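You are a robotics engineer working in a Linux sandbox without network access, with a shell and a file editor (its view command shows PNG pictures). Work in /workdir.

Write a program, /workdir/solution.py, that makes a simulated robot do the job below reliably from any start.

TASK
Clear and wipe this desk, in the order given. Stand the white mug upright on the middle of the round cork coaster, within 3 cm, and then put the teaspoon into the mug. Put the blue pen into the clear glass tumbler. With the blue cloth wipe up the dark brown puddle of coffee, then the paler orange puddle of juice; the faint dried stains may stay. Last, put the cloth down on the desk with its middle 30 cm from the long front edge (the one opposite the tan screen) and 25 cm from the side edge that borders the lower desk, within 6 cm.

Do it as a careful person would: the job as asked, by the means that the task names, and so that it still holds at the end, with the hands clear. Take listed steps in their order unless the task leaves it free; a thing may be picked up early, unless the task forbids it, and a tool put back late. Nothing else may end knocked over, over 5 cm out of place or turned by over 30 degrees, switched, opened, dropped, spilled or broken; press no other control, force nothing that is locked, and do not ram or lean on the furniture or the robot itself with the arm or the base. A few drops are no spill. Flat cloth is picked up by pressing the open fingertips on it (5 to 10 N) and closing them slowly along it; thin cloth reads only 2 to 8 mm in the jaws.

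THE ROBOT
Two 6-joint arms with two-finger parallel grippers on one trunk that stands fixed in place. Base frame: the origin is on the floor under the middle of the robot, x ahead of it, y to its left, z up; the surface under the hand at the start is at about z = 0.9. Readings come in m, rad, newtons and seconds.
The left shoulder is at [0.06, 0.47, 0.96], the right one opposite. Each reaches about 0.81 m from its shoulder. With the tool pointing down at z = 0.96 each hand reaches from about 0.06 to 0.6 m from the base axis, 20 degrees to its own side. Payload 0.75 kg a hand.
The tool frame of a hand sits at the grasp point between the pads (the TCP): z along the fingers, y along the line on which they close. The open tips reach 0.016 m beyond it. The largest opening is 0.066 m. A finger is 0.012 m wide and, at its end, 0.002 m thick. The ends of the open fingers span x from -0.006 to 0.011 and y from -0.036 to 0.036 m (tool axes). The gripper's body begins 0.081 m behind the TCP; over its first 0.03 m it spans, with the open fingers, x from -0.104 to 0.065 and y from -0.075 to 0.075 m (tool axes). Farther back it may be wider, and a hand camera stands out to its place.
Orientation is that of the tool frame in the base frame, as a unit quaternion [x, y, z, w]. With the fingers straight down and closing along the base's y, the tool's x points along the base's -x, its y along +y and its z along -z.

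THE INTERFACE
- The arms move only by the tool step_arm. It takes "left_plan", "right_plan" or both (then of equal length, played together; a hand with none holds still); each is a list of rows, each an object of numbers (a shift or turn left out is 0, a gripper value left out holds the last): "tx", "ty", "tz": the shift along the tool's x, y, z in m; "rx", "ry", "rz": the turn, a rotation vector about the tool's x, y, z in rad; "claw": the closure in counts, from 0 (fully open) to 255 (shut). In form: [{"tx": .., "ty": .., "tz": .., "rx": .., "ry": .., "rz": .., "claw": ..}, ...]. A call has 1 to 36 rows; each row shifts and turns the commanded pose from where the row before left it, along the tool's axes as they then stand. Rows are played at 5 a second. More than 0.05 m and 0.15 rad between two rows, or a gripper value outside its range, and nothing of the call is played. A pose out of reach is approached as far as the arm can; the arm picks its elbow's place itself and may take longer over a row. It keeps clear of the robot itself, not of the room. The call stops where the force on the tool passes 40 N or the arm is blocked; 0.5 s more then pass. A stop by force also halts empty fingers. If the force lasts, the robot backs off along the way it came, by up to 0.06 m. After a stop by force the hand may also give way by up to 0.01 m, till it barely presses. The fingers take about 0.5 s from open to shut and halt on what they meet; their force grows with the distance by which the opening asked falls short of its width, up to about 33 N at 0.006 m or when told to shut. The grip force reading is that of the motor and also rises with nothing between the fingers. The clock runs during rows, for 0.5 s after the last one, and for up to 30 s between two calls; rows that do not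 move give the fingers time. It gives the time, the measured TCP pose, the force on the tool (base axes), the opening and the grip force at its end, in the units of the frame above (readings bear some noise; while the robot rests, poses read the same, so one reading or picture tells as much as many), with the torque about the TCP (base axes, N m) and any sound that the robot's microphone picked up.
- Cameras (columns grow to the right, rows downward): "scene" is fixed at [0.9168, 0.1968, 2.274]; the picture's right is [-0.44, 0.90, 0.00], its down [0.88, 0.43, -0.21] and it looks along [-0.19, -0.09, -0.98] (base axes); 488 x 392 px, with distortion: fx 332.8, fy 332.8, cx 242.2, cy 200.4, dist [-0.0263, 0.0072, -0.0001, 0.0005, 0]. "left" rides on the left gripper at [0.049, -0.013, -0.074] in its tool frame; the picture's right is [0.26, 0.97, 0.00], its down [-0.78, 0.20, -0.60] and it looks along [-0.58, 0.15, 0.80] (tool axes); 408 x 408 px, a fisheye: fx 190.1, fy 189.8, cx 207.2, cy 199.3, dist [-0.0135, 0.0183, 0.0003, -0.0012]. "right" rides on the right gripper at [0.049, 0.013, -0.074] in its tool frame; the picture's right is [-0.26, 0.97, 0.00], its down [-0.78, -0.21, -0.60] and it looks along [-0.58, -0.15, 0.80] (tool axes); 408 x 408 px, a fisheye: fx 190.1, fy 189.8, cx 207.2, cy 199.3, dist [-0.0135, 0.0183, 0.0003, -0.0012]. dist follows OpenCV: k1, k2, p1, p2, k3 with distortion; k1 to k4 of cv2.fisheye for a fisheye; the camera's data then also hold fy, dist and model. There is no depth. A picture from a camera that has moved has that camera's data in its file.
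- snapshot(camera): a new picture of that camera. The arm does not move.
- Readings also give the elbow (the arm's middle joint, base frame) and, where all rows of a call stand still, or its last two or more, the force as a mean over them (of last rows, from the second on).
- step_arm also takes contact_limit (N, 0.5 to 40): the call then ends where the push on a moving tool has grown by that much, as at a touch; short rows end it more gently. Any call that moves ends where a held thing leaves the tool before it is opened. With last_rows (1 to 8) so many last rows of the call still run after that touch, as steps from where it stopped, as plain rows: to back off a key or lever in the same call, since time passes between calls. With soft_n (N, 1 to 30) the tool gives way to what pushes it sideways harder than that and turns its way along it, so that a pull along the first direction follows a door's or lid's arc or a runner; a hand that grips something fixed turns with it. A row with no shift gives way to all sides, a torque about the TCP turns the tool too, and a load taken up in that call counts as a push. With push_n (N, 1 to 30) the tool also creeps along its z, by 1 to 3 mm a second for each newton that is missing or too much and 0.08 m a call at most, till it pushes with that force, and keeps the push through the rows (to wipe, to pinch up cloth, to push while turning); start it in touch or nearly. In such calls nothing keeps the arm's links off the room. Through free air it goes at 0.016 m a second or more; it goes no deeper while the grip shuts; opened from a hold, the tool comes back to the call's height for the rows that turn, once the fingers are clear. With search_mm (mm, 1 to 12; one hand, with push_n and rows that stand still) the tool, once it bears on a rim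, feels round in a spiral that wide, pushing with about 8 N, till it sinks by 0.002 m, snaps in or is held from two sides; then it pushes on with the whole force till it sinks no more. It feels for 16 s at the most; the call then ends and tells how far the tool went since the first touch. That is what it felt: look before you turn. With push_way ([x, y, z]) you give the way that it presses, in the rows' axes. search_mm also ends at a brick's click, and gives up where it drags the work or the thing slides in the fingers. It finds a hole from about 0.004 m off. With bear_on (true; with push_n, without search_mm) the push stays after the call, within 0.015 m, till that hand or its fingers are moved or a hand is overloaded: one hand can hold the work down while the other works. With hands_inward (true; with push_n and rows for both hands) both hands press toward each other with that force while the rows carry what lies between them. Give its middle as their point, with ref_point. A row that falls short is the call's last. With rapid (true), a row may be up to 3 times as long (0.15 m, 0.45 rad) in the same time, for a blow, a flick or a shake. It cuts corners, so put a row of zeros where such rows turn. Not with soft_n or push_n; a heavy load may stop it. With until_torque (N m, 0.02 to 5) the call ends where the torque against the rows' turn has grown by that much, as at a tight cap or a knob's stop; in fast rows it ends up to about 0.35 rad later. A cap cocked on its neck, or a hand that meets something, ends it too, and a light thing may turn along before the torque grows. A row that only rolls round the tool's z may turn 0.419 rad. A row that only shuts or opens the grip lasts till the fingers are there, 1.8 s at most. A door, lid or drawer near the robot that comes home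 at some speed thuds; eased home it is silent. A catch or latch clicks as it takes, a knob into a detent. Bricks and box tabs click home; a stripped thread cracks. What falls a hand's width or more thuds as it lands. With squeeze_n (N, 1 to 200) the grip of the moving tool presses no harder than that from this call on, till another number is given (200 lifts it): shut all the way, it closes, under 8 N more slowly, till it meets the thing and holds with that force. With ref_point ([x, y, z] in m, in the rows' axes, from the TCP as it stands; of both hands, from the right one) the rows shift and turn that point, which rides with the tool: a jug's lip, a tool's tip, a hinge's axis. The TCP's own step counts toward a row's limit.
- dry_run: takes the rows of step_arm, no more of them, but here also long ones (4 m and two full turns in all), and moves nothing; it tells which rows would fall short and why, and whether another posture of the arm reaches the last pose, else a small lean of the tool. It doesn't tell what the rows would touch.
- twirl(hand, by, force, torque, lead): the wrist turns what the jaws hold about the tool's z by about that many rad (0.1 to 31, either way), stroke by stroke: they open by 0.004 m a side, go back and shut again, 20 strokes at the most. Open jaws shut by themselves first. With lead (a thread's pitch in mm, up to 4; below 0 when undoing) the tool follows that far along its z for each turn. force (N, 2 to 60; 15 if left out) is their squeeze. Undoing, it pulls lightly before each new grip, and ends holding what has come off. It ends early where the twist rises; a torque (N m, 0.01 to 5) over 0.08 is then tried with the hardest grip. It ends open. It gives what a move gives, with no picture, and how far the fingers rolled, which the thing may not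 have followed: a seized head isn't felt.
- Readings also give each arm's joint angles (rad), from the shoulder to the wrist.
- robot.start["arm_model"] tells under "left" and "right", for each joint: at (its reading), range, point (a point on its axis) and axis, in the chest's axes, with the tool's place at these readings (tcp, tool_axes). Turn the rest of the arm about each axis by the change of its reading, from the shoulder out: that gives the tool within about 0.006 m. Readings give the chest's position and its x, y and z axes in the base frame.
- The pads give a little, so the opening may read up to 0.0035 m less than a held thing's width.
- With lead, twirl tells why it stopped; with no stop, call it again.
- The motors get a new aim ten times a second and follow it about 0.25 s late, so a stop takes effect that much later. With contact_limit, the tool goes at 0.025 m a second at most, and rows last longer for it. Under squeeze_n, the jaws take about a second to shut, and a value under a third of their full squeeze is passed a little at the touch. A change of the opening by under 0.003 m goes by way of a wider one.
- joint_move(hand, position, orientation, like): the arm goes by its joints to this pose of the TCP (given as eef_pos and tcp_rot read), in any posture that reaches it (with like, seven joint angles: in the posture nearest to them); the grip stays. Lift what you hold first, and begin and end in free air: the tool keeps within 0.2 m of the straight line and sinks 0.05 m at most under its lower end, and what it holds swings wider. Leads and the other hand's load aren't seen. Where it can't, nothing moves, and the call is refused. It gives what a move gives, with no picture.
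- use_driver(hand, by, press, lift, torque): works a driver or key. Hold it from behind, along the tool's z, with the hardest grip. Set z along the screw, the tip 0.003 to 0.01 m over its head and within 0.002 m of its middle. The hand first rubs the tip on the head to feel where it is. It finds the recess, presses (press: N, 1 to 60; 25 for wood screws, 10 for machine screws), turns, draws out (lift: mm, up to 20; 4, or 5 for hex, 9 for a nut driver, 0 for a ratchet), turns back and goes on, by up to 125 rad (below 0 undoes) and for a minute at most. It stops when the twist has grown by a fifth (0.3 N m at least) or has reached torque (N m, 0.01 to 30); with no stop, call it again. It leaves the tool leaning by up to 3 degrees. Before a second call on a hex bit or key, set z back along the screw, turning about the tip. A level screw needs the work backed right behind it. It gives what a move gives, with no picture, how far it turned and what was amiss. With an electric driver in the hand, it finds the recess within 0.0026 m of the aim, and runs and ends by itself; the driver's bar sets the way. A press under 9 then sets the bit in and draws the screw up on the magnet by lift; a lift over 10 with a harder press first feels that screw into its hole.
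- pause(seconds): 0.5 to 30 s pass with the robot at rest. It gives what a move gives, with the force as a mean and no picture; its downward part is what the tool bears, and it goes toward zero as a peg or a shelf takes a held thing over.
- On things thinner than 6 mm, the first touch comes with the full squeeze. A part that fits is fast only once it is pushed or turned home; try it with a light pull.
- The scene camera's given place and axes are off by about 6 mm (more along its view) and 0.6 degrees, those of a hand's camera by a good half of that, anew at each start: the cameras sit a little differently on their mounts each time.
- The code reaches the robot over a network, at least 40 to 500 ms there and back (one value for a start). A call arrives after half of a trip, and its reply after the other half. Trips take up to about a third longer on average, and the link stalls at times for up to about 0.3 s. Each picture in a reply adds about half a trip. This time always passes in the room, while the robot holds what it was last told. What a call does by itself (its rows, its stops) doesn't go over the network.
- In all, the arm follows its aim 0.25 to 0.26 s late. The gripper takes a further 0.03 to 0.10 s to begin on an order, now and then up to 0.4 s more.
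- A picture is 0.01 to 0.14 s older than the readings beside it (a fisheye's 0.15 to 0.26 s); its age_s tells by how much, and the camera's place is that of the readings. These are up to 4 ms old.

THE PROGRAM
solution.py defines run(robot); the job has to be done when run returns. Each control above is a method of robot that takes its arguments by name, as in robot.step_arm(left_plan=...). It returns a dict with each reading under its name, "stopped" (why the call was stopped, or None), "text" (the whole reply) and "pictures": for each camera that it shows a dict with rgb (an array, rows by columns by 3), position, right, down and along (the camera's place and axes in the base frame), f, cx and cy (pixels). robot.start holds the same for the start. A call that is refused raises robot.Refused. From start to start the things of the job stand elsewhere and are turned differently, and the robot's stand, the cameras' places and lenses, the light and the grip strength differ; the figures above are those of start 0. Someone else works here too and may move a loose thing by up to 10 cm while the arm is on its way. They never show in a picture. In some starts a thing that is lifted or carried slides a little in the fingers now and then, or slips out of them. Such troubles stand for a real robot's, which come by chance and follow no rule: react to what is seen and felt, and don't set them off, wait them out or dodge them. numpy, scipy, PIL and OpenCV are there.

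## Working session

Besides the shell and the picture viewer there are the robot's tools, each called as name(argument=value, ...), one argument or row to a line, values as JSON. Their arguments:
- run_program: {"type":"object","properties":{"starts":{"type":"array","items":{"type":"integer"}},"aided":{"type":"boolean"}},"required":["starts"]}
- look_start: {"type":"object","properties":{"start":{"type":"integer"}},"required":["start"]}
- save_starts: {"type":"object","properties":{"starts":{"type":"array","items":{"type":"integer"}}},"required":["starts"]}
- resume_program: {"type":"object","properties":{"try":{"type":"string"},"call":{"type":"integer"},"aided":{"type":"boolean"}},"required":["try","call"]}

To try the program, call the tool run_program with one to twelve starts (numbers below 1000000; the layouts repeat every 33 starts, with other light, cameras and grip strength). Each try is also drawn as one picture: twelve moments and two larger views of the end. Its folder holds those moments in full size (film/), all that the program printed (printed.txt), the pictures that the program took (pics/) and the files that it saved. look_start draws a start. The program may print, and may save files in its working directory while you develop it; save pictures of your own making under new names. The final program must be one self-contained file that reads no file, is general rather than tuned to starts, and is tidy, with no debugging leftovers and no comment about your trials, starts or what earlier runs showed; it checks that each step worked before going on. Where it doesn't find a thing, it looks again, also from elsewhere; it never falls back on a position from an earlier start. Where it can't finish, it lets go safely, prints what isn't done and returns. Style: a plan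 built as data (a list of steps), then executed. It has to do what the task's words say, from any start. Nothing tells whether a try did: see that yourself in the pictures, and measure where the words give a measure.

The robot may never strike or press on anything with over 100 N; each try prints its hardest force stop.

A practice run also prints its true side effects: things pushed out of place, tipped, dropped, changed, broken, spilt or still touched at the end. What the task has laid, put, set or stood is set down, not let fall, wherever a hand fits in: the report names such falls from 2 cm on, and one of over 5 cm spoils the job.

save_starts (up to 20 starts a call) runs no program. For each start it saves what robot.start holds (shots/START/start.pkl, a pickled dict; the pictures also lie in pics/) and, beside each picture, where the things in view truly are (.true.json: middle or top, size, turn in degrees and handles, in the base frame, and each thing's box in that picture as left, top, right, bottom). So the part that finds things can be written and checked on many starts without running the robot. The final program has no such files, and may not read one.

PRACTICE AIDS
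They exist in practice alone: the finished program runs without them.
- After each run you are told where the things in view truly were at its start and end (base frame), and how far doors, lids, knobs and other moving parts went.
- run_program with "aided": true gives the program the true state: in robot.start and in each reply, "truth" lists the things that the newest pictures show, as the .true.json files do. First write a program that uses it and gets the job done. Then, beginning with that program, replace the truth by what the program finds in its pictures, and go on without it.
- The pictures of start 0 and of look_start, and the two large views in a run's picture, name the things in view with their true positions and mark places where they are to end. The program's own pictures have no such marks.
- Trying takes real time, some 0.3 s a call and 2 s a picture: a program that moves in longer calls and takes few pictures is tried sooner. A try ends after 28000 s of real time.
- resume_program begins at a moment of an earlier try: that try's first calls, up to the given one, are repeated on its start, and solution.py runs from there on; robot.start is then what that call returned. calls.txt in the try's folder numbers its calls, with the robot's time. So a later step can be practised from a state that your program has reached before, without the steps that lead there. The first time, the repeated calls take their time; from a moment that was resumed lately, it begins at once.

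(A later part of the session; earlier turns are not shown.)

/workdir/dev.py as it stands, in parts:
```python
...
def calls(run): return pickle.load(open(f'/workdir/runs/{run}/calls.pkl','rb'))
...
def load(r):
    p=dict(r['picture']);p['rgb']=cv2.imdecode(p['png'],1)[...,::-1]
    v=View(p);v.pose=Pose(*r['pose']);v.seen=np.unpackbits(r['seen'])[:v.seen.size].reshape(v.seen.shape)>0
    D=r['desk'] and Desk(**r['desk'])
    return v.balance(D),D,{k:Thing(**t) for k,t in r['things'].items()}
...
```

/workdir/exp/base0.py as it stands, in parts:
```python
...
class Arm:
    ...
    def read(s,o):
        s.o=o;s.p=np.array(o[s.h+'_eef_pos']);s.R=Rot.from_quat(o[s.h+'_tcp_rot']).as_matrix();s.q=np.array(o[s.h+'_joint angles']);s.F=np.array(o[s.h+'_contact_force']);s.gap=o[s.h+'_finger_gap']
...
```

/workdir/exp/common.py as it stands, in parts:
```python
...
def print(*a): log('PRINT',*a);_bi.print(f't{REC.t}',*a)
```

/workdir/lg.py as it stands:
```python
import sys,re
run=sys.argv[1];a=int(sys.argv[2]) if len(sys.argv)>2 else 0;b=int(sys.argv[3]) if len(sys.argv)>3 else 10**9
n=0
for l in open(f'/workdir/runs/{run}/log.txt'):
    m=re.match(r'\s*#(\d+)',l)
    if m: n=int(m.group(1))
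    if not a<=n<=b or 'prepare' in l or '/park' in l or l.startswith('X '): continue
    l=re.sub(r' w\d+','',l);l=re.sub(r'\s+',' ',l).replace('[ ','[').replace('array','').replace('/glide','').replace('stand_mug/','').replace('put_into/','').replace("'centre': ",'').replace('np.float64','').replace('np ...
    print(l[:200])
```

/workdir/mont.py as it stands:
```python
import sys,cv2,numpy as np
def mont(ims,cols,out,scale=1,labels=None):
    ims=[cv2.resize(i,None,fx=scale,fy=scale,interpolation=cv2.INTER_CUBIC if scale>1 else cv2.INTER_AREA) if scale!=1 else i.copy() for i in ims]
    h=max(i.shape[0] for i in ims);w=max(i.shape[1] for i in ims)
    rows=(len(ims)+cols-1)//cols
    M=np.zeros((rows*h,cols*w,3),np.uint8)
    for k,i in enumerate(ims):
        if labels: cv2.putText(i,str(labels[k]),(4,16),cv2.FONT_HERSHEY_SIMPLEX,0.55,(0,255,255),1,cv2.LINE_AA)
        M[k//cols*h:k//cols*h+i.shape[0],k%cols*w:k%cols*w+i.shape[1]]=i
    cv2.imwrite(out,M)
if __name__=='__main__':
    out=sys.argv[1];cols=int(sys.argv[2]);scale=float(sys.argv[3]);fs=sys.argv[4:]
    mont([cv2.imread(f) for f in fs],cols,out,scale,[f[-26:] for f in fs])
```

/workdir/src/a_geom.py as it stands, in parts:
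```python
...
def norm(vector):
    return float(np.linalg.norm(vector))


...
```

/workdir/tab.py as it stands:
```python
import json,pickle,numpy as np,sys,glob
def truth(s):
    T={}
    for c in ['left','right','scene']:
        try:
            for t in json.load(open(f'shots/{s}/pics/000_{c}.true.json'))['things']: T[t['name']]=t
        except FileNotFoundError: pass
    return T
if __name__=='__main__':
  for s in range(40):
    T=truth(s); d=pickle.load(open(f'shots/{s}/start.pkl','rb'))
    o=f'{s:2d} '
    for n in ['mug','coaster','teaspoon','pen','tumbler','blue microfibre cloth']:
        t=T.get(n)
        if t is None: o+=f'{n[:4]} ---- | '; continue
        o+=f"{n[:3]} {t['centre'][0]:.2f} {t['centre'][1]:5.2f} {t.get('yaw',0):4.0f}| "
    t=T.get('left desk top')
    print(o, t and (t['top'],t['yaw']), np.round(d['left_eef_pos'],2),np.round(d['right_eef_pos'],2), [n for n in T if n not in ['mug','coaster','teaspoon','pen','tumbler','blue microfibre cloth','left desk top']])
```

run_program(
  starts=[33,35,36,37,38,39,40,41,42,43,46,57],
  aided=true,
)

```text
start 33: the program ran to its end; ended at 180 s after 82 calls; force stops 0; side effects: used mug tipped; picture: runs/015_start33/film.png
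truly, at the start (base frame, m): mug middle [0.38, -0.101, 0.947], turned -45.0 degrees; coaster middle [0.61, -0.099, 0.903], turned -141.0 degrees; teaspoon middle [0.443, 0.03, 0.907], turned -83.0 degrees; pen middle [0.57, 0.092, 0.905], turned -45.0 degrees; tumbler middle [0.616, 0.161, 0.946], turned -164.0 degrees; blue microfibre cloth middle [0.372, -0.322, 0.909], its own corners [[0.486, -0.306, 0.903], [0.461, -0.317, 0.925], [0.458, -0.321, 0.928], [0.485, -0.307, 0.901]], 14% lying open; left desk top top [0.891, -0.184, 0.9], turned -135.0 degrees
truly, at the end (base frame, m): mug middle [0.453, -0.064, 0.931], turned -94.0 degrees; coaster middle [0.61, -0.099, 0.903], turned -141.0 degrees; teaspoon middle [0.415, 0.055, 0.903], turned -49.0 degrees; pen middle [0.57, 0.092, 0.905], turned -45.0 degrees; tumbler middle [0.616, 0.161, 0.946], turned -164.0 degrees; blue microfibre cloth middle [0.372, -0.322, 0.909], its own corners [[0.486, -0.306, 0.903], [0.461, -0.317, 0.925], [0.458, -0.321, 0.928], [0.485, -0.307, 0.901]], 14% lying open; left desk top top [0.891, -0.184, 0.9], turned -135.0 degrees
t92.4 While trying to stand the mug on the coaster: the right arm stopped: stopped in row 11 (right hand): the held thing left the tool; the commanded pose is now the measured one
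t108.7 While trying to stand the mug on the coaster: the mug does not show where it was
t130.7 While trying to stand the mug on the coaster: the mug is not in the hand
t146.1 While trying to stand the mug on the coaster: the mug does not show where it was
t167.6 While trying to stand the mug on the coaster: the mug is not in the hand
t177.7 Not done: stand the mug on the coaster; put the teaspoon into the mug; put the pen into the tumbler
end   #82 t177.7 w359

start 35: the program ran to its end; ended at 257 s after 122 calls; force stops 0; side effects: none; picture: runs/015_start35/film.png
truly, at the start (base frame, m): mug middle [0.479, 0.017, 0.947], turned -45.0 degrees; coaster middle [0.653, -0.032, 0.903], turned -149.0 degrees; teaspoon middle [0.551, 0.087, 0.907], turned 119.0 degrees; pen middle [0.638, 0.14, 0.905], turned -40.0 degrees; tumbler middle [0.718, 0.232, 0.946], turned -57.0 degrees; blue microfibre cloth middle [0.443, -0.251, 0.909], its own corners [[0.557, -0.235, 0.903], [0.531, -0.246, 0.925], [0.529, -0.25, 0.928], [0.556, -0.237, 0.901]], 14% lying open; left desk top top [0.962, -0.113, 0.9], turned -135.0 degrees
truly, at the end (base frame, m): mug middle [0.675, -0.026, 0.953], turned -1.0 degrees; coaster middle [0.651, -0.034, 0.903], turned -146.0 degrees; teaspoon middle [0.476, -0.041, 0.907], turned 108.0 degrees; pen middle [0.486, 0.002, 0.905], turned -106.0 degrees; tumbler middle [0.718, 0.232, 0.946], turned -57.0 degrees; blue microfibre cloth middle [0.443, -0.251, 0.909], its own corners [[0.557, -0.235, 0.903], [0.531, -0.246, 0.925], [0.529, -0.25, 0.928], [0.556, -0.237, 0.901]], 14% lying open; left desk top top [0.962, -0.113, 0.9], turned -135.0 degrees
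t150.5 While trying to put the teaspoon into the mug: the right arm stopped: stopped in row 25 (right hand): the held thing left the tool; the commanded pose is now the measured one
t179.8 While trying to put the teaspoon into the mug: the spoon is not in the hand
t206.8 While trying to put the teaspoon into the mug: the spoon is not in the hand
t256.1 Not done: put the teaspoon into the mug; put the pen into the tumbler
end   #122 t256.1 w520

start 36: the program ran to its end; ended at 220 s after 110 calls; force stops 0; side effects: none; picture: runs/015_start36/film.png
truly, at the start (base frame, m): mug middle [0.38, -0.126, 0.947], turned -45.0 degrees; coaster middle [0.564, -0.206, 0.903], turned 40.0 degrees; teaspoon middle [0.475, -0.066, 0.907], turned 128.0 degrees; pen middle [0.569, -0.076, 0.905], turned -41.0 degrees; tumbler middle [0.669, 0.068, 0.946], turned 50.0 degrees; blue microfibre cloth middle [0.372, -0.393, 0.909], its own corners [[0.486, -0.376, 0.903], [0.461, -0.388, 0.925], [0.458, -0.391, 0.928], [0.485, -0.378, 0.901]], 14% lying open; left desk top top [0.891, -0.254, 0.9], turned -135.0 degrees
truly, at the end (base frame, m): mug middle [0.574, -0.218, 0.953], turned -46.0 degrees; coaster middle [0.565, -0.205, 0.903], turned 40.0 degrees; teaspoon middle [0.577, -0.225, 0.978], turned 145.0 degrees; pen middle [0.659, 0.072, 0.969], turned -25.0 degrees; tumbler middle [0.669, 0.068, 0.946], turned 50.0 degrees; blue microfibre cloth middle [0.372, -0.393, 0.909], its own corners [[0.486, -0.376, 0.903], [0.461, -0.388, 0.925], [0.458, -0.391, 0.928], [0.485, -0.378, 0.901]], 14% lying open; left desk top top [0.891, -0.254, 0.9], turned -135.0 degrees
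t219.2 The desk is cleared and wiped.
end   #110 t219.2 w448

start 37: the program ran to its end; ended at 257 s after 131 calls; force stops 0; side effects: none; picture: runs/015_start37/film.png
truly, at the start (base frame, m): mug middle [0.42, -0.178, 0.947], turned -45.0 degrees; coaster middle [0.61, -0.199, 0.903], turned -168.0 degrees; teaspoon middle [0.496, -0.056, 0.907], turned -59.0 degrees; pen middle [0.479, 0.062, 0.905], turned -26.0 degrees; tumbler middle [0.629, 0.172, 0.946], turned 26.0 degrees; blue microfibre cloth middle [0.337, -0.357, 0.909], its own corners [[0.451, -0.341, 0.903], [0.425, -0.352, 0.925], [0.423, -0.356, 0.928], [0.45, -0.343, 0.901]], 14% lying open; left desk top top [0.856, -0.219, 0.9], turned -135.0 degrees
truly, at the end (base frame, m): mug middle [0.621, -0.205, 0.953], turned -55.0 degrees; coaster middle [0.611, -0.197, 0.903], turned -168.0 degrees; teaspoon middle [0.635, -0.19, 0.978], turned 162.0 degrees; pen middle [0.616, 0.17, 0.969], turned 32.0 degrees; tumbler middle [0.629, 0.172, 0.946], turned 26.0 degrees; blue microfibre cloth middle [0.337, -0.357, 0.909], its own corners [[0.451, -0.341, 0.903], [0.425, -0.352, 0.925], [0.423, -0.356, 0.928], [0.45, -0.343, 0.901]], 14% lying open; left desk top top [0.856, -0.219, 0.9], turned -135.0 degrees
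t150.3 While trying to put the teaspoon into the mug: the mug does not show where it was
t257.3 The desk is cleared and wiped.
end   #131 t257.3 w571

start 38: the program ran to its end; ended at 310 s after 129 calls; force stops 0; side effects: none; picture: runs/015_start38/film.png
truly, at the start (base frame, m): mug middle [0.462, -0.024, 0.947], turned -45.0 degrees; coaster middle [0.682, -0.093, 0.903], turned 91.0 degrees; teaspoon middle [0.583, 0.062, 0.907], turned 117.0 degrees; pen middle [0.631, 0.144, 0.905], turned 129.0 degrees; tumbler middle [0.691, 0.297, 0.946], turned 71.0 degrees; blue microfibre cloth middle [0.443, -0.251, 0.909], its own corners [[0.557, -0.235, 0.903], [0.531, -0.246, 0.925], [0.529, -0.25, 0.928], [0.556, -0.237, 0.901]], 14% lying open; left desk top top [0.962, -0.113, 0.9], turned -135.0 degrees
truly, at the end (base frame, m): mug middle [0.701, -0.083, 0.953], turned -2.0 degrees; coaster middle [0.683, -0.092, 0.903], turned 91.0 degrees; teaspoon middle [0.701, -0.068, 0.977], turned -137.0 degrees; pen middle [0.705, 0.296, 0.968], turned -9.0 degrees; tumbler middle [0.692, 0.297, 0.946], turned 71.0 degrees; blue microfibre cloth middle [0.443, -0.251, 0.909], its own corners [[0.557, -0.235, 0.903], [0.531, -0.246, 0.925], [0.529, -0.25, 0.928], [0.556, -0.237, 0.901]], 14% lying open; left desk top top [0.962, -0.113, 0.9], turned -135.0 degrees
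t180.0 While trying to put the teaspoon into the mug: the mug does not show where it was
t308.9 The desk is cleared and wiped.
end   #129 t308.9 w621

start 39: the program ran to its end; ended at 202 s after 93 calls; force stops 0; side effects: none; picture: runs/015_start39/film.png
truly, at the start (base frame, m): mug middle [0.355, -0.057, 0.947], turned -45.0 degrees; coaster middle [0.561, -0.095, 0.903], turned 123.0 degrees; teaspoon middle [0.44, 0.018, 0.907], turned -33.0 degrees; pen middle [0.535, 0.136, 0.905], turned 81.0 degrees; tumbler middle [0.719, 0.136, 0.946], turned -6.0 degrees; blue microfibre cloth middle [0.372, -0.322, 0.909], its own corners [[0.486, -0.306, 0.903], [0.461, -0.317, 0.925], [0.458, -0.321, 0.928], [0.485, -0.307, 0.901]], 14% lying open; left desk top top [0.891, -0.184, 0.9], turned -135.0 degrees
truly, at the end (base frame, m): mug middle [0.574, -0.099, 0.953], turned -35.0 degrees; coaster middle [0.563, -0.095, 0.903], turned 123.0 degrees; teaspoon middle [0.571, -0.108, 0.977], turned 118.0 degrees; pen middle [0.695, 0.149, 0.98], turned 153.0 degrees; tumbler middle [0.719, 0.136, 0.946], turned -6.0 degrees; blue microfibre cloth middle [0.372, -0.322, 0.909], its own corners [[0.486, -0.306, 0.903], [0.461, -0.317, 0.925], [0.458, -0.321, 0.928], [0.485, -0.307, 0.901]], 14% lying open; left desk top top [0.891, -0.184, 0.9], turned -135.0 degrees
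truly, parts that move: spray bottle trigger turns from 0 (shut) to 20 (open) degrees: -0 at the start, -0 to -0 on the way, -0 at the end
t201.8 The desk is cleared and wiped.
end   #93 t201.8 w407

start 40: the program ran to its end; ended at 474 s after 194 calls; force stops 0; side effects: none; picture: runs/015_start40/film.png
truly, at the start (base frame, m): mug middle [0.407, -0.205, 0.947], turned -45.0 degrees; coaster middle [0.567, -0.266, 0.903], turned -37.0 degrees; teaspoon middle [0.523, -0.076, 0.907], turned -47.0 degrees; pen middle [0.616, 0.113, 0.905], turned -136.0 degrees; tumbler middle [0.646, 0.045, 0.946], turned -63.0 degrees; blue microfibre cloth middle [0.372, -0.393, 0.909], its own corners [[0.486, -0.376, 0.903], [0.461, -0.388, 0.925], [0.458, -0.391, 0.928], [0.485, -0.378, 0.901]], 14% lying open; left desk top top [0.891, -0.254, 0.9], turned -135.0 degrees
truly, at the end (base frame, m): mug middle [0.579, -0.269, 0.953], turned -40.0 degrees; coaster middle [0.565, -0.266, 0.903], turned -37.0 degrees; teaspoon middle [0.586, -0.269, 0.978], turned 138.0 degrees; pen middle [0.621, 0.015, 0.968], turned 117.0 degrees; tumbler middle [0.628, 0.004, 0.946], turned -63.0 degrees; blue microfibre cloth middle [0.372, -0.393, 0.909], its own corners [[0.486, -0.376, 0.903], [0.461, -0.388, 0.925], [0.458, -0.391, 0.928], [0.485, -0.378, 0.901]], 14% lying open; left desk top top [0.891, -0.254, 0.9], turned -135.0 degrees
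t137.4 While trying to put the teaspoon into the mug: the mug does not show where it was
t189.7 While trying to put the teaspoon into the mug: the right arm stopped: stopped in row 32 (right hand): the held thing left the tool; the commanded pose is now the measured one
t213.7 While trying to put the teaspoon into the mug: the spoon does not show where it was
t340.1 While trying to put the pen into the tumbler: the left arm stopped: stopped in row 6 (left hand): the held thing left the tool; the commanded pose is now the measured one
t371.9 While trying to put the pen into the tumbler: the pen is not in the hand
t473.1 The desk is cleared and wiped.
end   #194 t473.1 w981

start 41: the program ran to its end; ended at 241 s after 120 calls; force stops 0; side effects: none; picture: runs/015_start41/film.png
truly, at the start (base frame, m): mug middle [0.346, -0.076, 0.947], turned -45.0 degrees; coaster middle [0.542, -0.168, 0.903], turned -75.0 degrees; teaspoon middle [0.439, 0.018, 0.907], turned 171.0 degrees; pen middle [0.6, -0.008, 0.905], turned 129.0 degrees; tumbler middle [0.625, 0.195, 0.946], turned 177.0 degrees; blue microfibre cloth middle [0.372, -0.322, 0.909], its own corners [[0.486, -0.306, 0.903], [0.461, -0.317, 0.925], [0.458, -0.321, 0.928], [0.485, -0.307, 0.901]], 14% lying open; left desk top top [0.891, -0.184, 0.9], turned -135.0 degrees
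truly, at the end (base frame, m): mug middle [0.552, -0.172, 0.953], turned -40.0 degrees; coaster middle [0.544, -0.167, 0.903], turned -75.0 degrees; teaspoon middle [0.531, -0.138, 0.978], turned -79.0 degrees; pen middle [0.646, 0.185, 0.977], turned -26.0 degrees; tumbler middle [0.625, 0.195, 0.946], turned 177.0 degrees; blue microfibre cloth middle [0.372, -0.322, 0.909], its own corners [[0.486, -0.306, 0.903], [0.461, -0.317, 0.925], [0.458, -0.321, 0.928], [0.485, -0.307, 0.901]], 14% lying open; left desk top top [0.891, -0.184, 0.9], turned -135.0 degrees
t211.9 While trying to put the pen into the tumbler: the left arm stopped: out of reach
t240.5 The desk is cleared and wiped.
end   #120 t240.5 w508

start 42: the program ran to its end; ended at 375 s after 217 calls; force stops 7, the hardest at 44 N; side effects: none; picture: runs/015_start42/film.png
truly, at the start (base frame, m): mug middle [0.419, 0.566, 0.947], turned 45.0 degrees; coaster middle [0.381, 0.757, 0.903], turned -42.0 degrees; teaspoon middle [0.327, 0.486, 0.907], turned 138.0 degrees; pen middle [0.252, 0.695, 0.905], turned -121.0 degrees; tumbler middle [0.19, 0.846, 0.946], turned -117.0 degrees; blue microfibre cloth middle [0.605, 0.514, 0.909], its own corners [[0.589, 0.627, 0.903], [0.6, 0.602, 0.925], [0.604, 0.6, 0.928], [0.59, 0.626, 0.901]], 14% lying open; left desk top top [0.467, 1.032, 0.9], turned -45.0 degrees
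truly, at the end (base frame, m): mug middle [0.387, 0.767, 0.953], turned 45.0 degrees; coaster middle [0.382, 0.758, 0.903], turned -42.0 degrees; pen middle [0.252, 0.695, 0.905], turned -121.0 degrees; tumbler middle [0.19, 0.846, 0.946], turned -117.0 degrees; blue microfibre cloth middle [0.605, 0.514, 0.909], its own corners [[0.589, 0.627, 0.903], [0.6, 0.602, 0.925], [0.604, 0.6, 0.928], [0.59, 0.626, 0.901]], 14% lying open; left desk top top [0.467, 1.032, 0.9], turned -45.0 degrees
t174.3 While trying to put the teaspoon into the mug: the spoon is not in the hand
t175.2 While letting go: the left arm stopped: stopped in row 1 (left hand): the force on the tool passed its limit at 40 N (the readings are from after the stop); the commanded pose is now the measured one
t204.8 While trying to put the teaspoon into the mug: the left arm stopped: stopped in row 4 (left hand): the force on the tool passed its limit at 40 N (the readings are from after the stop); the commanded pose is now the measured one
t274.3 While trying to put the pen into the tumbler: the left arm stopped: stopped in row 2 (left hand): the force on the tool passed its limit at 40 N (the readings are from after the stop); the commanded pose is now the measured one
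t296.2 While trying to put the pen into the tumbler: the left arm stopped: stopped in row 1 (left hand): the force on the tool passed its limit at 42 N (the readings are from after the stop); the commanded pose is now the measured one
t318.0 While trying to put the pen into the tumbler: the left arm stopped: stopped in row 1 (left hand): the force on the tool passed its limit at 44 N (the readings are from after the stop); the commanded pose is now the measured one
t340.6 While trying to put the pen into the tumbler: the left arm stopped: stopped in row 1 (left hand): the force on the tool passed its limit at 40 N (the readings are from after the stop); the commanded pose is now the measured one
t363.9 While trying to put the pen into the tumbler: the left arm stopped: stopped in row 1 (left hand): the force on the tool passed its limit at 40 N (the readings are from after the stop); the commanded pose is now the measured one
t374.0 Not done: put the pen into the tumbler
end   #217 t374.0 w731

start 43: the program ran to its end; ended at 316 s after 159 calls; force stops 0; side effects: none; picture: runs/015_start43/film.png
truly, at the start (base frame, m): mug middle [0.46, -0.165, 0.947], turned -45.0 degrees; coaster middle [0.611, -0.048, 0.903], turned 149.0 degrees; teaspoon middle [0.402, -0.008, 0.907], turned -36.0 degrees; pen middle [0.5, 0.114, 0.905], turned -107.0 degrees; tumbler middle [0.669, 0.102, 0.946], turned 15.0 degrees; blue microfibre cloth middle [0.372, -0.322, 0.909], its own corners [[0.486, -0.306, 0.903], [0.461, -0.317, 0.925], [0.458, -0.321, 0.928], [0.485, -0.307, 0.901]], 14% lying open; left desk top top [0.891, -0.184, 0.9], turned -135.0 degrees
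truly, at the end (base frame, m): mug middle [0.626, -0.029, 0.953], turned 50.0 degrees; coaster middle [0.616, -0.042, 0.903], turned 150.0 degrees; teaspoon middle [0.637, -0.052, 0.978], turned 149.0 degrees; pen middle [0.661, 0.111, 0.969], turned -34.0 degrees; tumbler middle [0.669, 0.102, 0.946], turned 15.0 degrees; blue microfibre cloth middle [0.372, -0.322, 0.909], its own corners [[0.486, -0.306, 0.903], [0.461, -0.317, 0.925], [0.458, -0.321, 0.928], [0.485, -0.307, 0.901]], 14% lying open; left desk top top [0.891, -0.184, 0.9], turned -135.0 degrees
t99.7 While trying to stand the mug on the coaster: the mug does not show where it was
t163.1 While trying to put the teaspoon into the mug: the mug does not show where it was
t191.7 While trying to put the teaspoon into the mug: the spoon does not show where it was
t217.6 While trying to put the teaspoon into the mug: the spoon is not in the hand
t316.2 The desk is cleared and wiped.
end   #159 t316.2 w654

start 46: the program ran to its end; ended at 172 s after 91 calls; force stops 0; side effects: none; picture: runs/015_start46/film.png
truly, at the start (base frame, m): mug middle [0.503, -0.154, 0.947], turned -45.0 degrees; coaster middle [0.624, -0.037, 0.903], turned 152.0 degrees; teaspoon middle [0.404, -0.04, 0.907], turned -88.0 degrees; pen middle [0.512, 0.074, 0.905], turned 110.0 degrees; tumbler middle [0.701, 0.112, 0.946], turned 58.0 degrees; blue microfibre cloth middle [0.372, -0.322, 0.909], its own corners [[0.486, -0.306, 0.903], [0.461, -0.317, 0.925], [0.458, -0.321, 0.928], [0.485, -0.307, 0.901]], 14% lying open; left desk top top [0.891, -0.184, 0.9], turned -135.0 degrees
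truly, at the end (base frame, m): mug middle [0.652, -0.027, 0.953], turned 2.0 degrees; coaster middle [0.617, -0.032, 0.903], turned 153.0 degrees; teaspoon middle [0.61, -0.02, 0.978], turned -27.0 degrees; pen middle [0.678, 0.11, 0.977], turned -179.0 degrees; tumbler middle [0.701, 0.112, 0.946], turned 57.0 degrees; blue microfibre cloth middle [0.372, -0.322, 0.909], its own corners [[0.486, -0.306, 0.903], [0.461, -0.317, 0.925], [0.458, -0.321, 0.928], [0.485, -0.307, 0.901]], 14% lying open; left desk top top [0.891, -0.184, 0.9], turned -135.0 degrees
t171.5 The desk is cleared and wiped.
end   #91 t171.5 w389

start 57: the program ran to its end; ended at 187 s after 91 calls; force stops 0; side effects: none; picture: runs/015_start57/film.png
truly, at the start (base frame, m): mug middle [0.424, -0.451, 0.947], turned 0.0 degrees; coaster middle [0.601, -0.36, 0.903], turned -30.0 degrees; teaspoon middle [0.317, -0.191, 0.907], turned -89.0 degrees; pen middle [0.457, -0.258, 0.905], turned 1.0 degrees; tumbler middle [0.457, -0.174, 0.946], turned -161.0 degrees; blue microfibre cloth middle [0.541, -0.614, 0.909], its own corners [[0.61, -0.523, 0.903], [0.6, -0.549, 0.925], [0.601, -0.553, 0.928], [0.61, -0.525, 0.901]], 14% lying open; left desk top top [0.81, -0.15, 0.9], turned -90.0 degrees; spray bottle trigger middle [0.633, 0.346, 1.125], turned to -0.0 degrees (shut 0.0, open 20.0); spray bottle middle [0.62, 0.38, 1.035], turned 110.0 degrees
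truly, at the end (base frame, m): mug middle [0.619, -0.358, 0.953], turned 1.0 degrees; coaster middle [0.602, -0.36, 0.903], turned -30.0 degrees; teaspoon middle [0.605, -0.337, 0.977], turned -95.0 degrees; pen middle [0.448, -0.168, 0.969], turned -34.0 degrees; tumbler middle [0.457, -0.174, 0.946], turned -161.0 degrees; blue microfibre cloth middle [0.541, -0.614, 0.909], its own corners [[0.61, -0.523, 0.903], [0.6, -0.549, 0.925], [0.601, -0.553, 0.928], [0.61, -0.525, 0.901]], 14% lying open; left desk top top [0.81, -0.15, 0.9], turned -90.0 degrees; spray bottle trigger middle [0.633, 0.346, 1.125], turned to -0.0 degrees (shut 0.0, open 20.0)
truly, parts that move: spray bottle trigger turns from 0 (shut) to 20 (open) degrees: -0 at the start, -0 to -0 on the way, -0 at the end
t131.7 While trying to put the pen into the tumbler: the right arm stopped: stopped in row 9 (right hand): the held thing left the tool; the commanded pose is now the measured one
t186.3 The desk is cleared and wiped.
end   #91 t186.3 w381
```

```bash
cd /workdir && python lg.py 015_start33 33 50 | cut -c1-200; ls runs/015_start33 runs/015_start33/film; grep -h -i "heard\|sound\|thud" runs/015_*/log.txt | head; cat runs/015_start33/calls.txt | sed -n 36,44p | cut -c1-200
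```

```text
 #34 t81.9 reach_for/travel right p [0.258 -0.089 1.052] err [-2 1 3] F [0.6 0.3 6.6] gap 0.0401 
 GLANCE hand ['mug'] {'mug': (([-1, 3]), (0.93), -0.87)} true [-1 3] 
 #36 t84.8 stand_mug right p [0.274 -0.077 0.985] err [-1 0 -1] F [-0.5 1.3 6.7] gap 0.0401 
 #37 t87.2 take right grip (0.0, 4) p [0.276 -0.078 0.984] gap 0.0086 
 #38 t89.4 take right p [0.275 -0.079 1.025] err [0 -2 -1] F [1.8 0.9 -12.7] gap 0.008 
 held mug off [0 -1 5] {[0.308, -0.125, 0.99], 'yaw': -55.0, 'tilt': 3, 'foot_top_z': [0.939, 1.042]} 
 !! call 39 step_arm stopped in row 11 (right hand): the held thing left the tool; the commanded pose is now the measured one 
PRINT While trying to stand the mug on the coaster: the right arm stopped: stopped in row 11 (right hand): the held thing left the tool; the commanded pose is now the measured one 
 #40 t94.7 come_to_rest/recover/let_go right grip (0.04, 4) p [0.428 -0.072 1.023] gap 0.0402 
 #42 t98.0 come_to_rest/recover/let_go/withdraw right p [0.415 -0.084 1.082] err [1 1 -4] F [2.6 1.8 -6.8] gap 0.0402 
 #43 t100.1 come_to_rest/recover/let_go/withdraw right p [0.399 -0.096 1.134] err [-1 0 -1] F [1.7 0.8 -8.2] gap 0.0402 
MAP mug [32 -29](0.15) coaster [-3 -1](0.56) spoon [27 -83](0.47) pen [2 -4](0.46) tumbler [-2 -3](0.75) cloth [-5 -1](1.00) coffee @[0.19 0.11] juice @[0.061 0.06 ] 
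PLAN mug right cost 0.74 tilt 41 [0.73 0.36 1.5 -0.24 0.6 0.36] -> [0.54 0.68 0.94 -0.01 0.81 0.15] 
 #46 t108.7 reach_for/travel right p [0.491 -0.114 1.048] err [1 1 0] F [-11.3 -12.5 -3.7] gap 0.0402 
 GLANCE hand ['mug'] {} true [-32 29] 
 GLANCE scene ['mug'] {'mug': (([-85, 132]), (0.24), -1.4)} true [-32 29] 
PRINT While trying to stand the mug on the coaster: the mug does not show where it was 
 #49 t111.8 come_to_rest/recover/let_go right grip (0.0402, 4) p [0.491 -0.114 1.049] gap 0.0402 
 #50 t113.9 come_to_rest/recover/let_go/withdraw right p [0.477 -0.125 1.105] err [2 -1 -7] F [1.9 0.9 -7.5] gap 0.0402 
runs/015_start33:
calls.pkl
calls.txt
film
film.png
log.txt
pics
printed.txt
solution.py
views.pkl

runs/015_start33/film:
00_0s.png
01_9s.png
02_27s.png
03_54s.png
04_76s.png
05_87s.png
06_103s.png
07_116s.png
08_133s.png
09_157s.png
10_172s.png
11_180s.png
36 84.8 s step_arm
37 87.2 s step_arm
38 89.4 s step_arm
39 92.4 s step_arm
40 94.7 s step_arm
41 95.8 s joint_move
42 98.0 s step_arm
43 100.1 s step_arm
44 103.4 s step_arm
```

View /workdir/runs/015_start33/film.png

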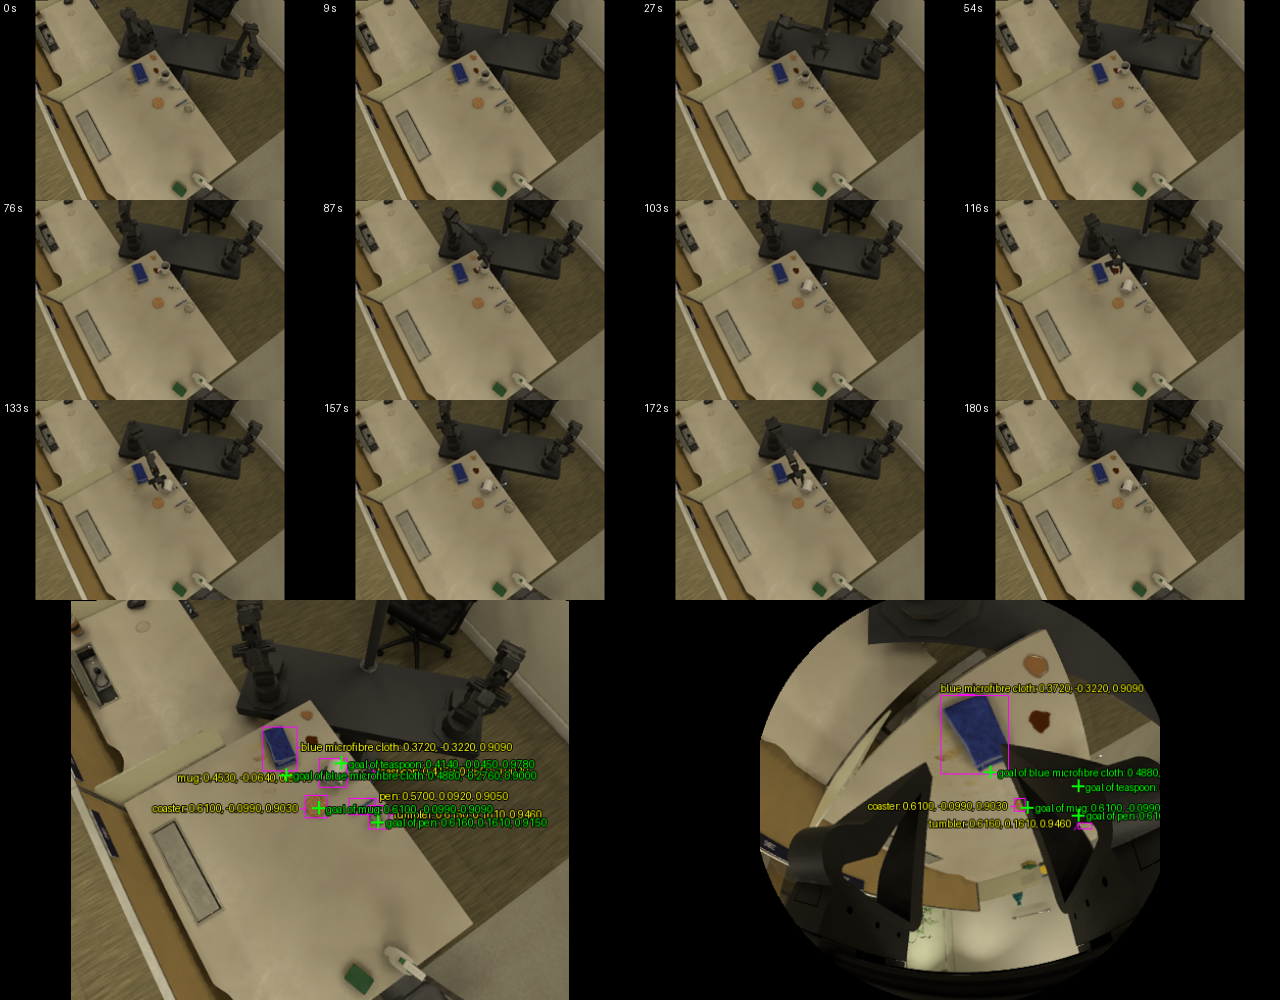

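```bash
cd /workdir && cat > exp/slips.py <<'EOF'
exec(open('/workdir/dev.py').read())
for f in sorted(glob.glob(f'runs/{sys.argv[1]}/calls.pkl')):
    C=pickle.load(open(f,'rb'))
    for i,(n,k,o) in enumerate(C):
        if 'left the tool' in (o.get('stopped') or ''):
            h='left' if 'left_plan' in k else 'right';print(f[5:-10],i,len(k[h+'_plan']),o['stopped'][:20])
            for j in range(i-2,i+4):
                oo=C[j][2]
                if h+'_eef_pos' not in oo: continue
                T=[(t['name'],t['centre'],t.get('yaw'),t.get('tilt'),t.get('foot_top_z')) for t in oo.get('truth') or [] if t['name'] in('mug','teaspoon','pen') and norm(np.array(t['centre'][:2])-o[h+'_eef_pos'][:2])<0.2]
                print('   ',j,oo['t'],np.round(oo[h+'_eef_pos'],3),oo[h+'_finger_gap'],oo[h+'_grip_force'],T[:2],[l for l in oo['text'].splitlines() if 'sound' in l or 'thud' in l])
EOF
python exp/slips.py '01[35]_*' | cut -c1-260
```

```text
013_start9 106 36 stopped in row 8 (le
    104 231.2 [0.344 0.733 0.983] 0.0051 32.7 [('mug', [0.384, 0.771, 0.953], 53.0, 0, [0.906, 1.001]), ('pen', [0.252, 0.695, 0.905], -121.0, 0, [0.9, 0.91])] []
    105 233.3 [0.342 0.732 1.015] 0.005 33.2 [('mug', [0.382, 0.77, 0.983], 53.0, 2, [0.933, 1.033]), ('pen', [0.252, 0.695, 0.905], -121.0, 0, [0.9, 0.91])] []
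    106 235.9 [0.34  0.728 1.113] 0.0 22.8 [('mug', [0.324, 0.72, 0.949], 32.0, 7, [0.894, 1.004]), ('pen', [0.238, 0.698, 0.904], -95.0, 54, [0.896, 0.912])] []
    107 236.9 [0.34  0.729 1.112] 0.0 23.9 [('mug', [0.318, 0.717, 0.947], 32.0, 0, [0.9, 0.995]), ('pen', [0.238, 0.698, 0.904], -95.0, 54, [0.896, 0.912])] []
    108 239.4 [0.34  0.728 1.111] 0.0399 0.1 [('mug', [0.318, 0.717, 0.947], 32.0, 0, [0.9, 0.995]), ('pen', [0.238, 0.698, 0.904], -95.0, 54, [0.896, 0.912])] []
    109 241.6 [0.341 0.73  1.18 ] 0.0399 0.0 [('mug', [0.318, 0.717, 0.947], 32.0, 0, [0.9, 0.995]), ('pen', [0.238, 0.698, 0.904], -95.0, 54, [0.896, 0.912])] []
015_start33 39 19 stopped in row 11 (r
    37 87.2 [ 0.27  -0.072  0.989] 0.0086 31.9 [('mug', [0.301, -0.125, 0.948], -61.0, 0, [0.9, 0.995]), ('teaspoon', [0.443, 0.03, 0.907], -83.0, 0, [0.9, 0.914])] []
    38 89.4 [ 0.271 -0.073  1.03 ] 0.008 32.1 [('mug', [0.308, -0.125, 0.99], -55.0, 3, [0.939, 1.042]), ('teaspoon', [0.443, 0.03, 0.907], -83.0, 0, [0.9, 0.914])] []
    39 92.4 [ 0.426 -0.066  1.026] 0.0 22.5 [('mug', [0.453, -0.064, 0.931], -94.0, 89, [0.869, 0.992]), ('teaspoon', [0.415, 0.055, 0.903], -49.0, 8, [0.887, 0.918])] []
    40 94.7 [ 0.425 -0.066  1.027] 0.0402 0.1 [('mug', [0.453, -0.064, 0.931], -94.0, 89, [0.869, 0.992]), ('teaspoon', [0.415, 0.055, 0.903], -49.0, 8, [0.887, 0.918])] []
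    41 95.8 [ 0.425 -0.067  1.024] 0.0402 0.1 [('mug', [0.453, -0.064, 0.931], -94.0, 89, [0.869, 0.992]), ('teaspoon', [0.415, 0.055, 0.903], -49.0, 8, [0.887, 0.918])] []
    42 98.0 [ 0.412 -0.079  1.086] 0.0402 0.1 [('mug', [0.453, -0.064, 0.931], -94.0, 89, [0.869, 0.992]), ('teaspoon', [0.415, 0.055, 0.903], -49.0, 8, [0.887, 0.918])] []
015_start35 75 31 stopped in row 25 (r
    73 142.6 [ 0.434 -0.04   0.918] 0.0074 28.4 [('mug', [0.675, -0.026, 0.953], -1.0, 0, [0.906, 1.001]), ('teaspoon', [0.443, -0.003, 0.907], 78.0, 13, [0.897, 0.918])] []
    74 145.0 [ 0.432 -0.046  0.987] 0.0074 27.7 [('mug', [0.675, -0.026, 0.953], -1.0, 0, [0.906, 1.001]), ('teaspoon', [0.442, -0.01, 0.975], 78.0, 12, [0.964, 0.986])] []
    75 150.5 [ 0.616 -0.04   1.128] 0.0 22.1 [('mug', [0.675, -0.026, 0.953], -1.0, 0, [0.906, 1.001]), ('teaspoon', [0.675, 0.129, 0.912], -127.0, 10, [0.898, 0.925])] []
    76 152.5 [ 0.615 -0.041  1.127] 0.0398 0.1 [('mug', [0.675, -0.026, 0.953], -1.0, 0, [0.906, 1.001]), ('teaspoon', [0.674, 0.134, 0.908], -124.0, 6, [0.898, 0.919])] []
    77 153.4 [ 0.616 -0.041  1.12 ] 0.0398 0.0 [('mug', [0.675, -0.026, 0.953], -1.0, 0, [0.906, 1.001]), ('teaspoon', [0.674, 0.134, 0.908], -124.0, 6, [0.898, 0.919])] []
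    78 155.4 [ 0.591 -0.048  1.173] 0.0398 0.0 [('mug', [0.675, -0.026, 0.953], -1.0, 0, [0.906, 1.001]), ('teaspoon', [0.674, 0.134, 0.908], -124.0, 6, [0.898, 0.919])] []
015_start40 78 36 stopped in row 32 (r
    76 179.9 [ 0.484 -0.038  0.917] 0.0076 33.0 [('mug', [0.582, -0.269, 0.953], -40.0, 0, [0.906, 1.001]), ('teaspoon', [0.535, -0.057, 0.907], -17.0, 21, [0.895, 0.919])] []
    77 182.6 [ 0.467 -0.035  0.976] 0.0076 32.8 [('mug', [0.582, -0.269, 0.953], -40.0, 0, [0.906, 1.001]), ('teaspoon', [0.518, -0.054, 0.965], -18.0, 23, [0.951, 0.979])] []
    78 189.7 [ 0.54  -0.212  1.149] 0.0001 25.5 [('mug', [0.582, -0.269, 0.953], -40.0, 0, [0.906, 1.001]), ('teaspoon', [0.693, -0.221, 0.907], -154.0, 18, [0.896, 0.919])] []
    79 193.0 [ 0.54  -0.212  1.149] 0.047 0.1 [('mug', [0.582, -0.269, 0.953], -40.0, 0, [0.906, 1.001]), ('teaspoon', [0.693, -0.221, 0.907], -154.0, 18, [0.896, 0.919])] []
    80 194.1 [ 0.54  -0.212  1.147] 0.047 0.1 [('mug', [0.582, -0.269, 0.953], -40.0, 0, [0.906, 1.001]), ('teaspoon', [0.693, -0.221, 0.907], -154.0, 18, [0.896, 0.919])] []
    81 196.3 [ 0.517 -0.211  1.211] 0.047 0.2 [('mug', [0.582, -0.269, 0.953], -40.0, 0, [0.906, 1.001]), ('teaspoon', [0.693, -0.221, 0.907], -154.0, 18, [0.896, 0.919])] []
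015_start40 139 6 stopped in row 6 (le
    137 336.8 [0.57  0.075 0.924] 0.0654 0.0 [('pen', [0.616, 0.113, 0.905], -136.0, 0, [0.9, 0.91])] []
    138 337.8 [0.57  0.075 0.923] 0.0649 0.2 [('pen', [0.616, 0.113, 0.905], -136.0, 0, [0.9, 0.91])] []
    139 340.1 [0.567 0.068 0.921] 0.0 25.7 [('pen', [0.658, 0.089, 0.906], -172.0, 36, [0.898, 0.913])] []
    140 342.4 [0.568 0.07  0.923] 0.0656 0.1 [('pen', [0.658, 0.089, 0.906], -172.0, 36, [0.898, 0.913])] []
    141 343.4 [0.568 0.07  0.923] 0.0656 0.1 [('pen', [0.658, 0.089, 0.906], -172.0, 36, [0.898, 0.913])] []
    142 345.7 [0.55  0.065 0.983] 0.0657 0.1 [('pen', [0.658, 0.089, 0.906], -172.0, 36, [0.898, 0.913])] []
015_start57 64 9 stopped in row 9 (ri
    62 126.9 [ 0.411 -0.254  0.92 ] 0.0469 0.5 [('pen', [0.457, -0.258, 0.905], 1.0, 0, [0.9, 0.91])] []
    63 129.2 [ 0.413 -0.255  0.921] 0.0101 33.5 [('pen', [0.458, -0.249, 0.905], 16.0, 70, [0.896, 0.913])] []
    64 131.7 [ 0.404 -0.256  0.98 ] 0.0 23.1 [('pen', [0.452, -0.242, 0.905], 15.0, 0, [0.9, 0.91])] []
    65 133.9 [ 0.404 -0.256  0.979] 0.0466 0.0 [('pen', [0.452, -0.242, 0.905], 15.0, 0, [0.9, 0.91])] []
    66 134.9 [ 0.404 -0.256  0.977] 0.0466 0.0 [('pen', [0.452, -0.242, 0.905], 15.0, 0, [0.9, 0.91])] []
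    67 137.3 [ 0.394 -0.261  1.046] 0.0466 0.2 [('pen', [0.452, -0.242, 0.905], 15.0, 0, [0.9, 0.91])] []
```

```bash
cd /workdir && python lg.py 015_start42 47 108 | grep -v "withdraw\|held\|let_go" | cut -c1-175
```

```text
 #47 t91.7 lower/touch left p [0.394 0.717 0.991] err [-1 1 0] F [1.2 2.5 4.2] gap 0.0039 
 #48 t92.5 lower/touch left p [0.395 0.717 0.989] err [0 2 2] F [0.8 1.6 8. ] gap 0.0039 
 #49 t93.3 lower/touch left p [0.396 0.717 0.988] err [1 2 5] F [6. 3.7 17.4] gap 0.0039 
MAP mug -- coaster -- spoon [0 -6](0.64) pen [-5 -17](0.43) tumbler [1 -5](0.47) cloth [-11 -4](1.00) coffee @[0.189 0.109] juice @[0.061 0.06 ] 
MAP mug -- coaster -- spoon [0 -6](0.64) pen [-5 -17](0.43) tumbler [1 -5](0.47) cloth [-11 -4](1.00) coffee @[0.189 0.109] juice @[0.061 0.06 ] 
 #56 t108.1 search/travel left p [0.37 0.498 1.083] err [-1 0 -4] F [1.4 0.6 6.7] gap 0.0656 
MAP mug -- coaster -- spoon [0 -6](0.64) pen [-5 -17](0.43) tumbler [1 -5](0.47) cloth [-11 -4](1.00) coffee @[0.189 0.109] juice @[0.061 0.06 ] 
MAP mug -- coaster -- spoon [0 -6](0.64) pen [-5 -17](0.43) tumbler [1 -5](0.47) cloth [-11 -4](1.00) coffee @[0.189 0.109] juice @[0.061 0.06 ] 
 #59 t112.1 search/travel left p [0.495 0.243 1.13 ] err [-1 -4 -4] F [-16.2 17. -11. ] gap 0.0656 
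MAP mug -- coaster -- spoon [0 -6](0.64) pen [-5 -17](0.43) tumbler [1 -5](0.47) cloth [-11 -4](1.00) coffee @[0.189 0.109] juice @[0.061 0.06 ] 
MAP mug -- coaster -- spoon [0 -6](0.64) pen [-5 -17](0.43) tumbler [1 -5](0.47) cloth [-11 -4](1.00) coffee @[0.189 0.109] juice @[0.061 0.06 ] 
 #62 t117.8 search/travel left p [0.51 0.417 1.167] err [-1 0 2] F [3.6 -0.5 -5. ] gap 0.0656 
MAP mug -- coaster -- spoon [0 -6](0.64) pen [-5 -17](0.43) tumbler [1 -5](0.47) cloth [-11 -4](1.00) coffee @[0.189 0.109] juice @[0.061 0.06 ] 
MAP mug -- coaster -- spoon [0 -6](0.64) pen [-5 -17](0.43) tumbler [1 -5](0.47) cloth [-11 -4](1.00) coffee @[0.189 0.109] juice @[0.061 0.06 ] 
 #65 t123.6 search/travel left p [0.317 0.389 1.14 ] err [-1 2 2] F [7.6 -5.9 7.7] gap 0.0656 
MAP mug -- coaster -- spoon [0 -6](0.64) pen [-5 -17](0.43) tumbler [1 -5](0.47) cloth [-11 -4](1.00) coffee @[0.189 0.109] juice @[0.061 0.06 ] 
MAP mug -- coaster -- spoon [0 -6](0.64) pen [-5 -17](0.43) tumbler [1 -5](0.47) cloth [-11 -4](1.00) coffee @[0.189 0.109] juice @[0.061 0.06 ] 
 #69 t131.7 search/travel right p [0.428 0.076 1.137] err [0 0 1] F [-15.8 -18.4 -7.6] gap 0.066 
MAP mug -- coaster -- spoon [0 -6](0.64) pen [-5 -17](0.43) tumbler [1 -5](0.47) cloth [-11 -4](1.00) coffee @[0.189 0.109] juice @[0.061 0.06 ] 
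MAP mug -- coaster -- spoon [0 -6](0.64) pen [-5 -17](0.43) tumbler [1 -5](0.47) cloth [-11 -4](1.00) coffee @[0.189 0.109] juice @[0.061 0.06 ] 
 #72 t137.1 search/travel right p [0.04 0.04 1.089] err [2 1 -1] F [-5.8 22.8 5. ] gap 0.066 
MAP mug -- coaster -- spoon [0 -6](0.64) pen [-5 -17](0.43) tumbler [1 -5](0.47) cloth [-11 -4](1.00) coffee @[0.189 0.109] juice @[0.061 0.06 ] 
MAP mug -- coaster -- spoon [0 -6](0.64) pen [-5 -17](0.43) tumbler [1 -5](0.47) cloth [-11 -4](1.00) coffee @[0.189 0.109] juice @[0.061 0.06 ] 
 #75 t144.5 search/travel right p [0.306 -0.043 1.214] err [3 -2 -1] F [4. 17.7 10.8] gap 0.066 
MAP mug -- coaster -- spoon [0 -6](0.64) pen [-5 -17](0.43) tumbler [1 -5](0.47) cloth [-11 -4](1.00) coffee @[0.189 0.109] juice @[0.061 0.06 ] 
MAP mug -- coaster -- spoon [0 -6](0.64) pen [-5 -17](0.43) tumbler [1 -5](0.47) cloth [-11 -4](1.00) coffee @[0.189 0.109] juice @[0.061 0.06 ] 
 #78 t149.2 search/travel right p [0.377 -0.111 1.091] err [-1 -2 -1] F [1.6 1.1 6.3] gap 0.066 
MAP mug -- coaster -- spoon [0 -6](0.64) pen [-5 -17](0.43) tumbler [1 -5](0.47) cloth [-11 -4](1.00) coffee @[0.189 0.109] juice @[0.061 0.06 ] 
MAP mug -- coaster -- spoon [0 -6](0.64) pen [-5 -17](0.43) tumbler [1 -5](0.47) cloth [-11 -4](1.00) coffee @[0.189 0.109] juice @[0.061 0.06 ] 
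MAP mug -- coaster -- spoon [0 -6](0.64) pen [-5 -17](0.43) tumbler [1 -5](0.47) cloth [-11 -4](1.00) coffee @[0.189 0.109] juice @[0.061 0.06 ] 
 #83 t158.2 search/travel left p [0.372 0.5 1.087] err [1 1 0] F [-1.7 -0.8 2.6] gap 0.0656 
MAP mug -- coaster -- spoon [0 -6](0.64) pen [-5 -17](0.43) tumbler [1 -5](0.47) cloth [-11 -4](1.00) coffee @[0.189 0.109] juice @[0.061 0.06 ] 
MAP mug [5 -3](0.25) coaster [2 -7](0.49) spoon [0 -6](0.64) pen [-5 -17](0.43) tumbler [1 -5](0.47) cloth [-11 -4](1.00) coffee @[0.189 0.109] juice @[0.061 0.06 ] 
PLAN spoon left cost 0.51 tilt 12 [0.14 0.07 2. -0.11 1.25 -0.5 ] -> [-0.24 0.4 1.64 -1.24 1.74 2.1 ] 
 #87 t166.1 reach_for/travel left p [0.373 0.443 0.984] err [0 0 -1] F [1.1 -1.1 5.5] gap 0.0405 
 GLANCE hand ['spoon'] {'spoon': (([4, 6]), (0.91), 2.37)} true [0 6] 
 #89 t168.7 lower left p [0.369 0.447 0.93 ] err [1 0 2] F [2. 0.3 5.7] gap 0.0405 
 #90 t170.3 lower/touch left p [0.369 0.447 0.917] err [0 0 1] F [1.1 -0.2 6.2] gap 0.0405 
 #91 t171.1 lower/touch left p [0.369 0.448 0.915] err [1 1 3] F [5.7 -0.9 16.6] gap 0.0404 
 #92 t171.9 lower/touch left p [0.369 0.448 0.916] err [1 1 8] F [4. -1.8 26.5] gap 0.0409 
 #93 t174.3 take left grip (0.0, 4) p [0.368 0.446 0.915] gap 0.0 
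PRINT While trying to put the teaspoon into the mug: the spoon is not in the hand 
 !! call 94 step_arm stopped in row 1 (left hand): the force on the tool passed its limit at 40 N (the readings are from after the stop); the commanded pose is now the measure
PRINT While letting go: the left arm stopped: stopped in row 1 (left hand): the force on the tool passed its limit at 40 N (the readings are from after the stop); the commande
MAP mug -- coaster -- spoon [-6 0](0.72) pen [-5 -17](0.43) tumbler [1 -5](0.46) cloth [-11 -4](1.00) coffee @[0.189 0.109] juice @[0.061 0.06 ] 
MAP mug -- coaster -- spoon [-6 0](0.72) pen [-5 -17](0.43) tumbler [1 -5](0.46) cloth [-11 -4](1.00) coffee @[0.189 0.109] juice @[0.061 0.06 ] 
 #102 t189.4 search/travel left p [0.37 0.499 1.087] err [-2 1 0] F [0.4 -0.9 6.1] gap 0.0662 
MAP mug -- coaster -- spoon [-6 0](0.72) pen [-5 -17](0.43) tumbler [1 -5](0.46) cloth [-11 -4](1.00) coffee @[0.189 0.109] juice @[0.061 0.06 ] 
MAP mug [4 -7](0.30) coaster [1 -9](0.45) spoon [-6 0](0.72) pen [-5 -17](0.43) tumbler [1 -5](0.46) cloth [-11 -4](1.00) coffee @[0.189 0.109] juice @[0.061 0.06 ] 
PLAN spoon left cost 0.52 tilt 12 [0.01 0.24 1.76 -0.14 1.31 -0.63] -> [-1.2 0.39 1.65 1.24 1.74 -2.1 ] 
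 #106 t197.3 reach_for/travel left p [0.436 0.486 0.985] err [0 -1 -1] F [1.1 -0.6 6. ] gap 0.0402 
 GLANCE hand ['spoon'] {'spoon': (([8, 2]), (0.89), 2.39)} true [6 0] 
 #108 t199.9 lower left p [0.431 0.492 0.928] err [0 1 0] F [2.1 -1.3 5.8] gap 0.0402 
```

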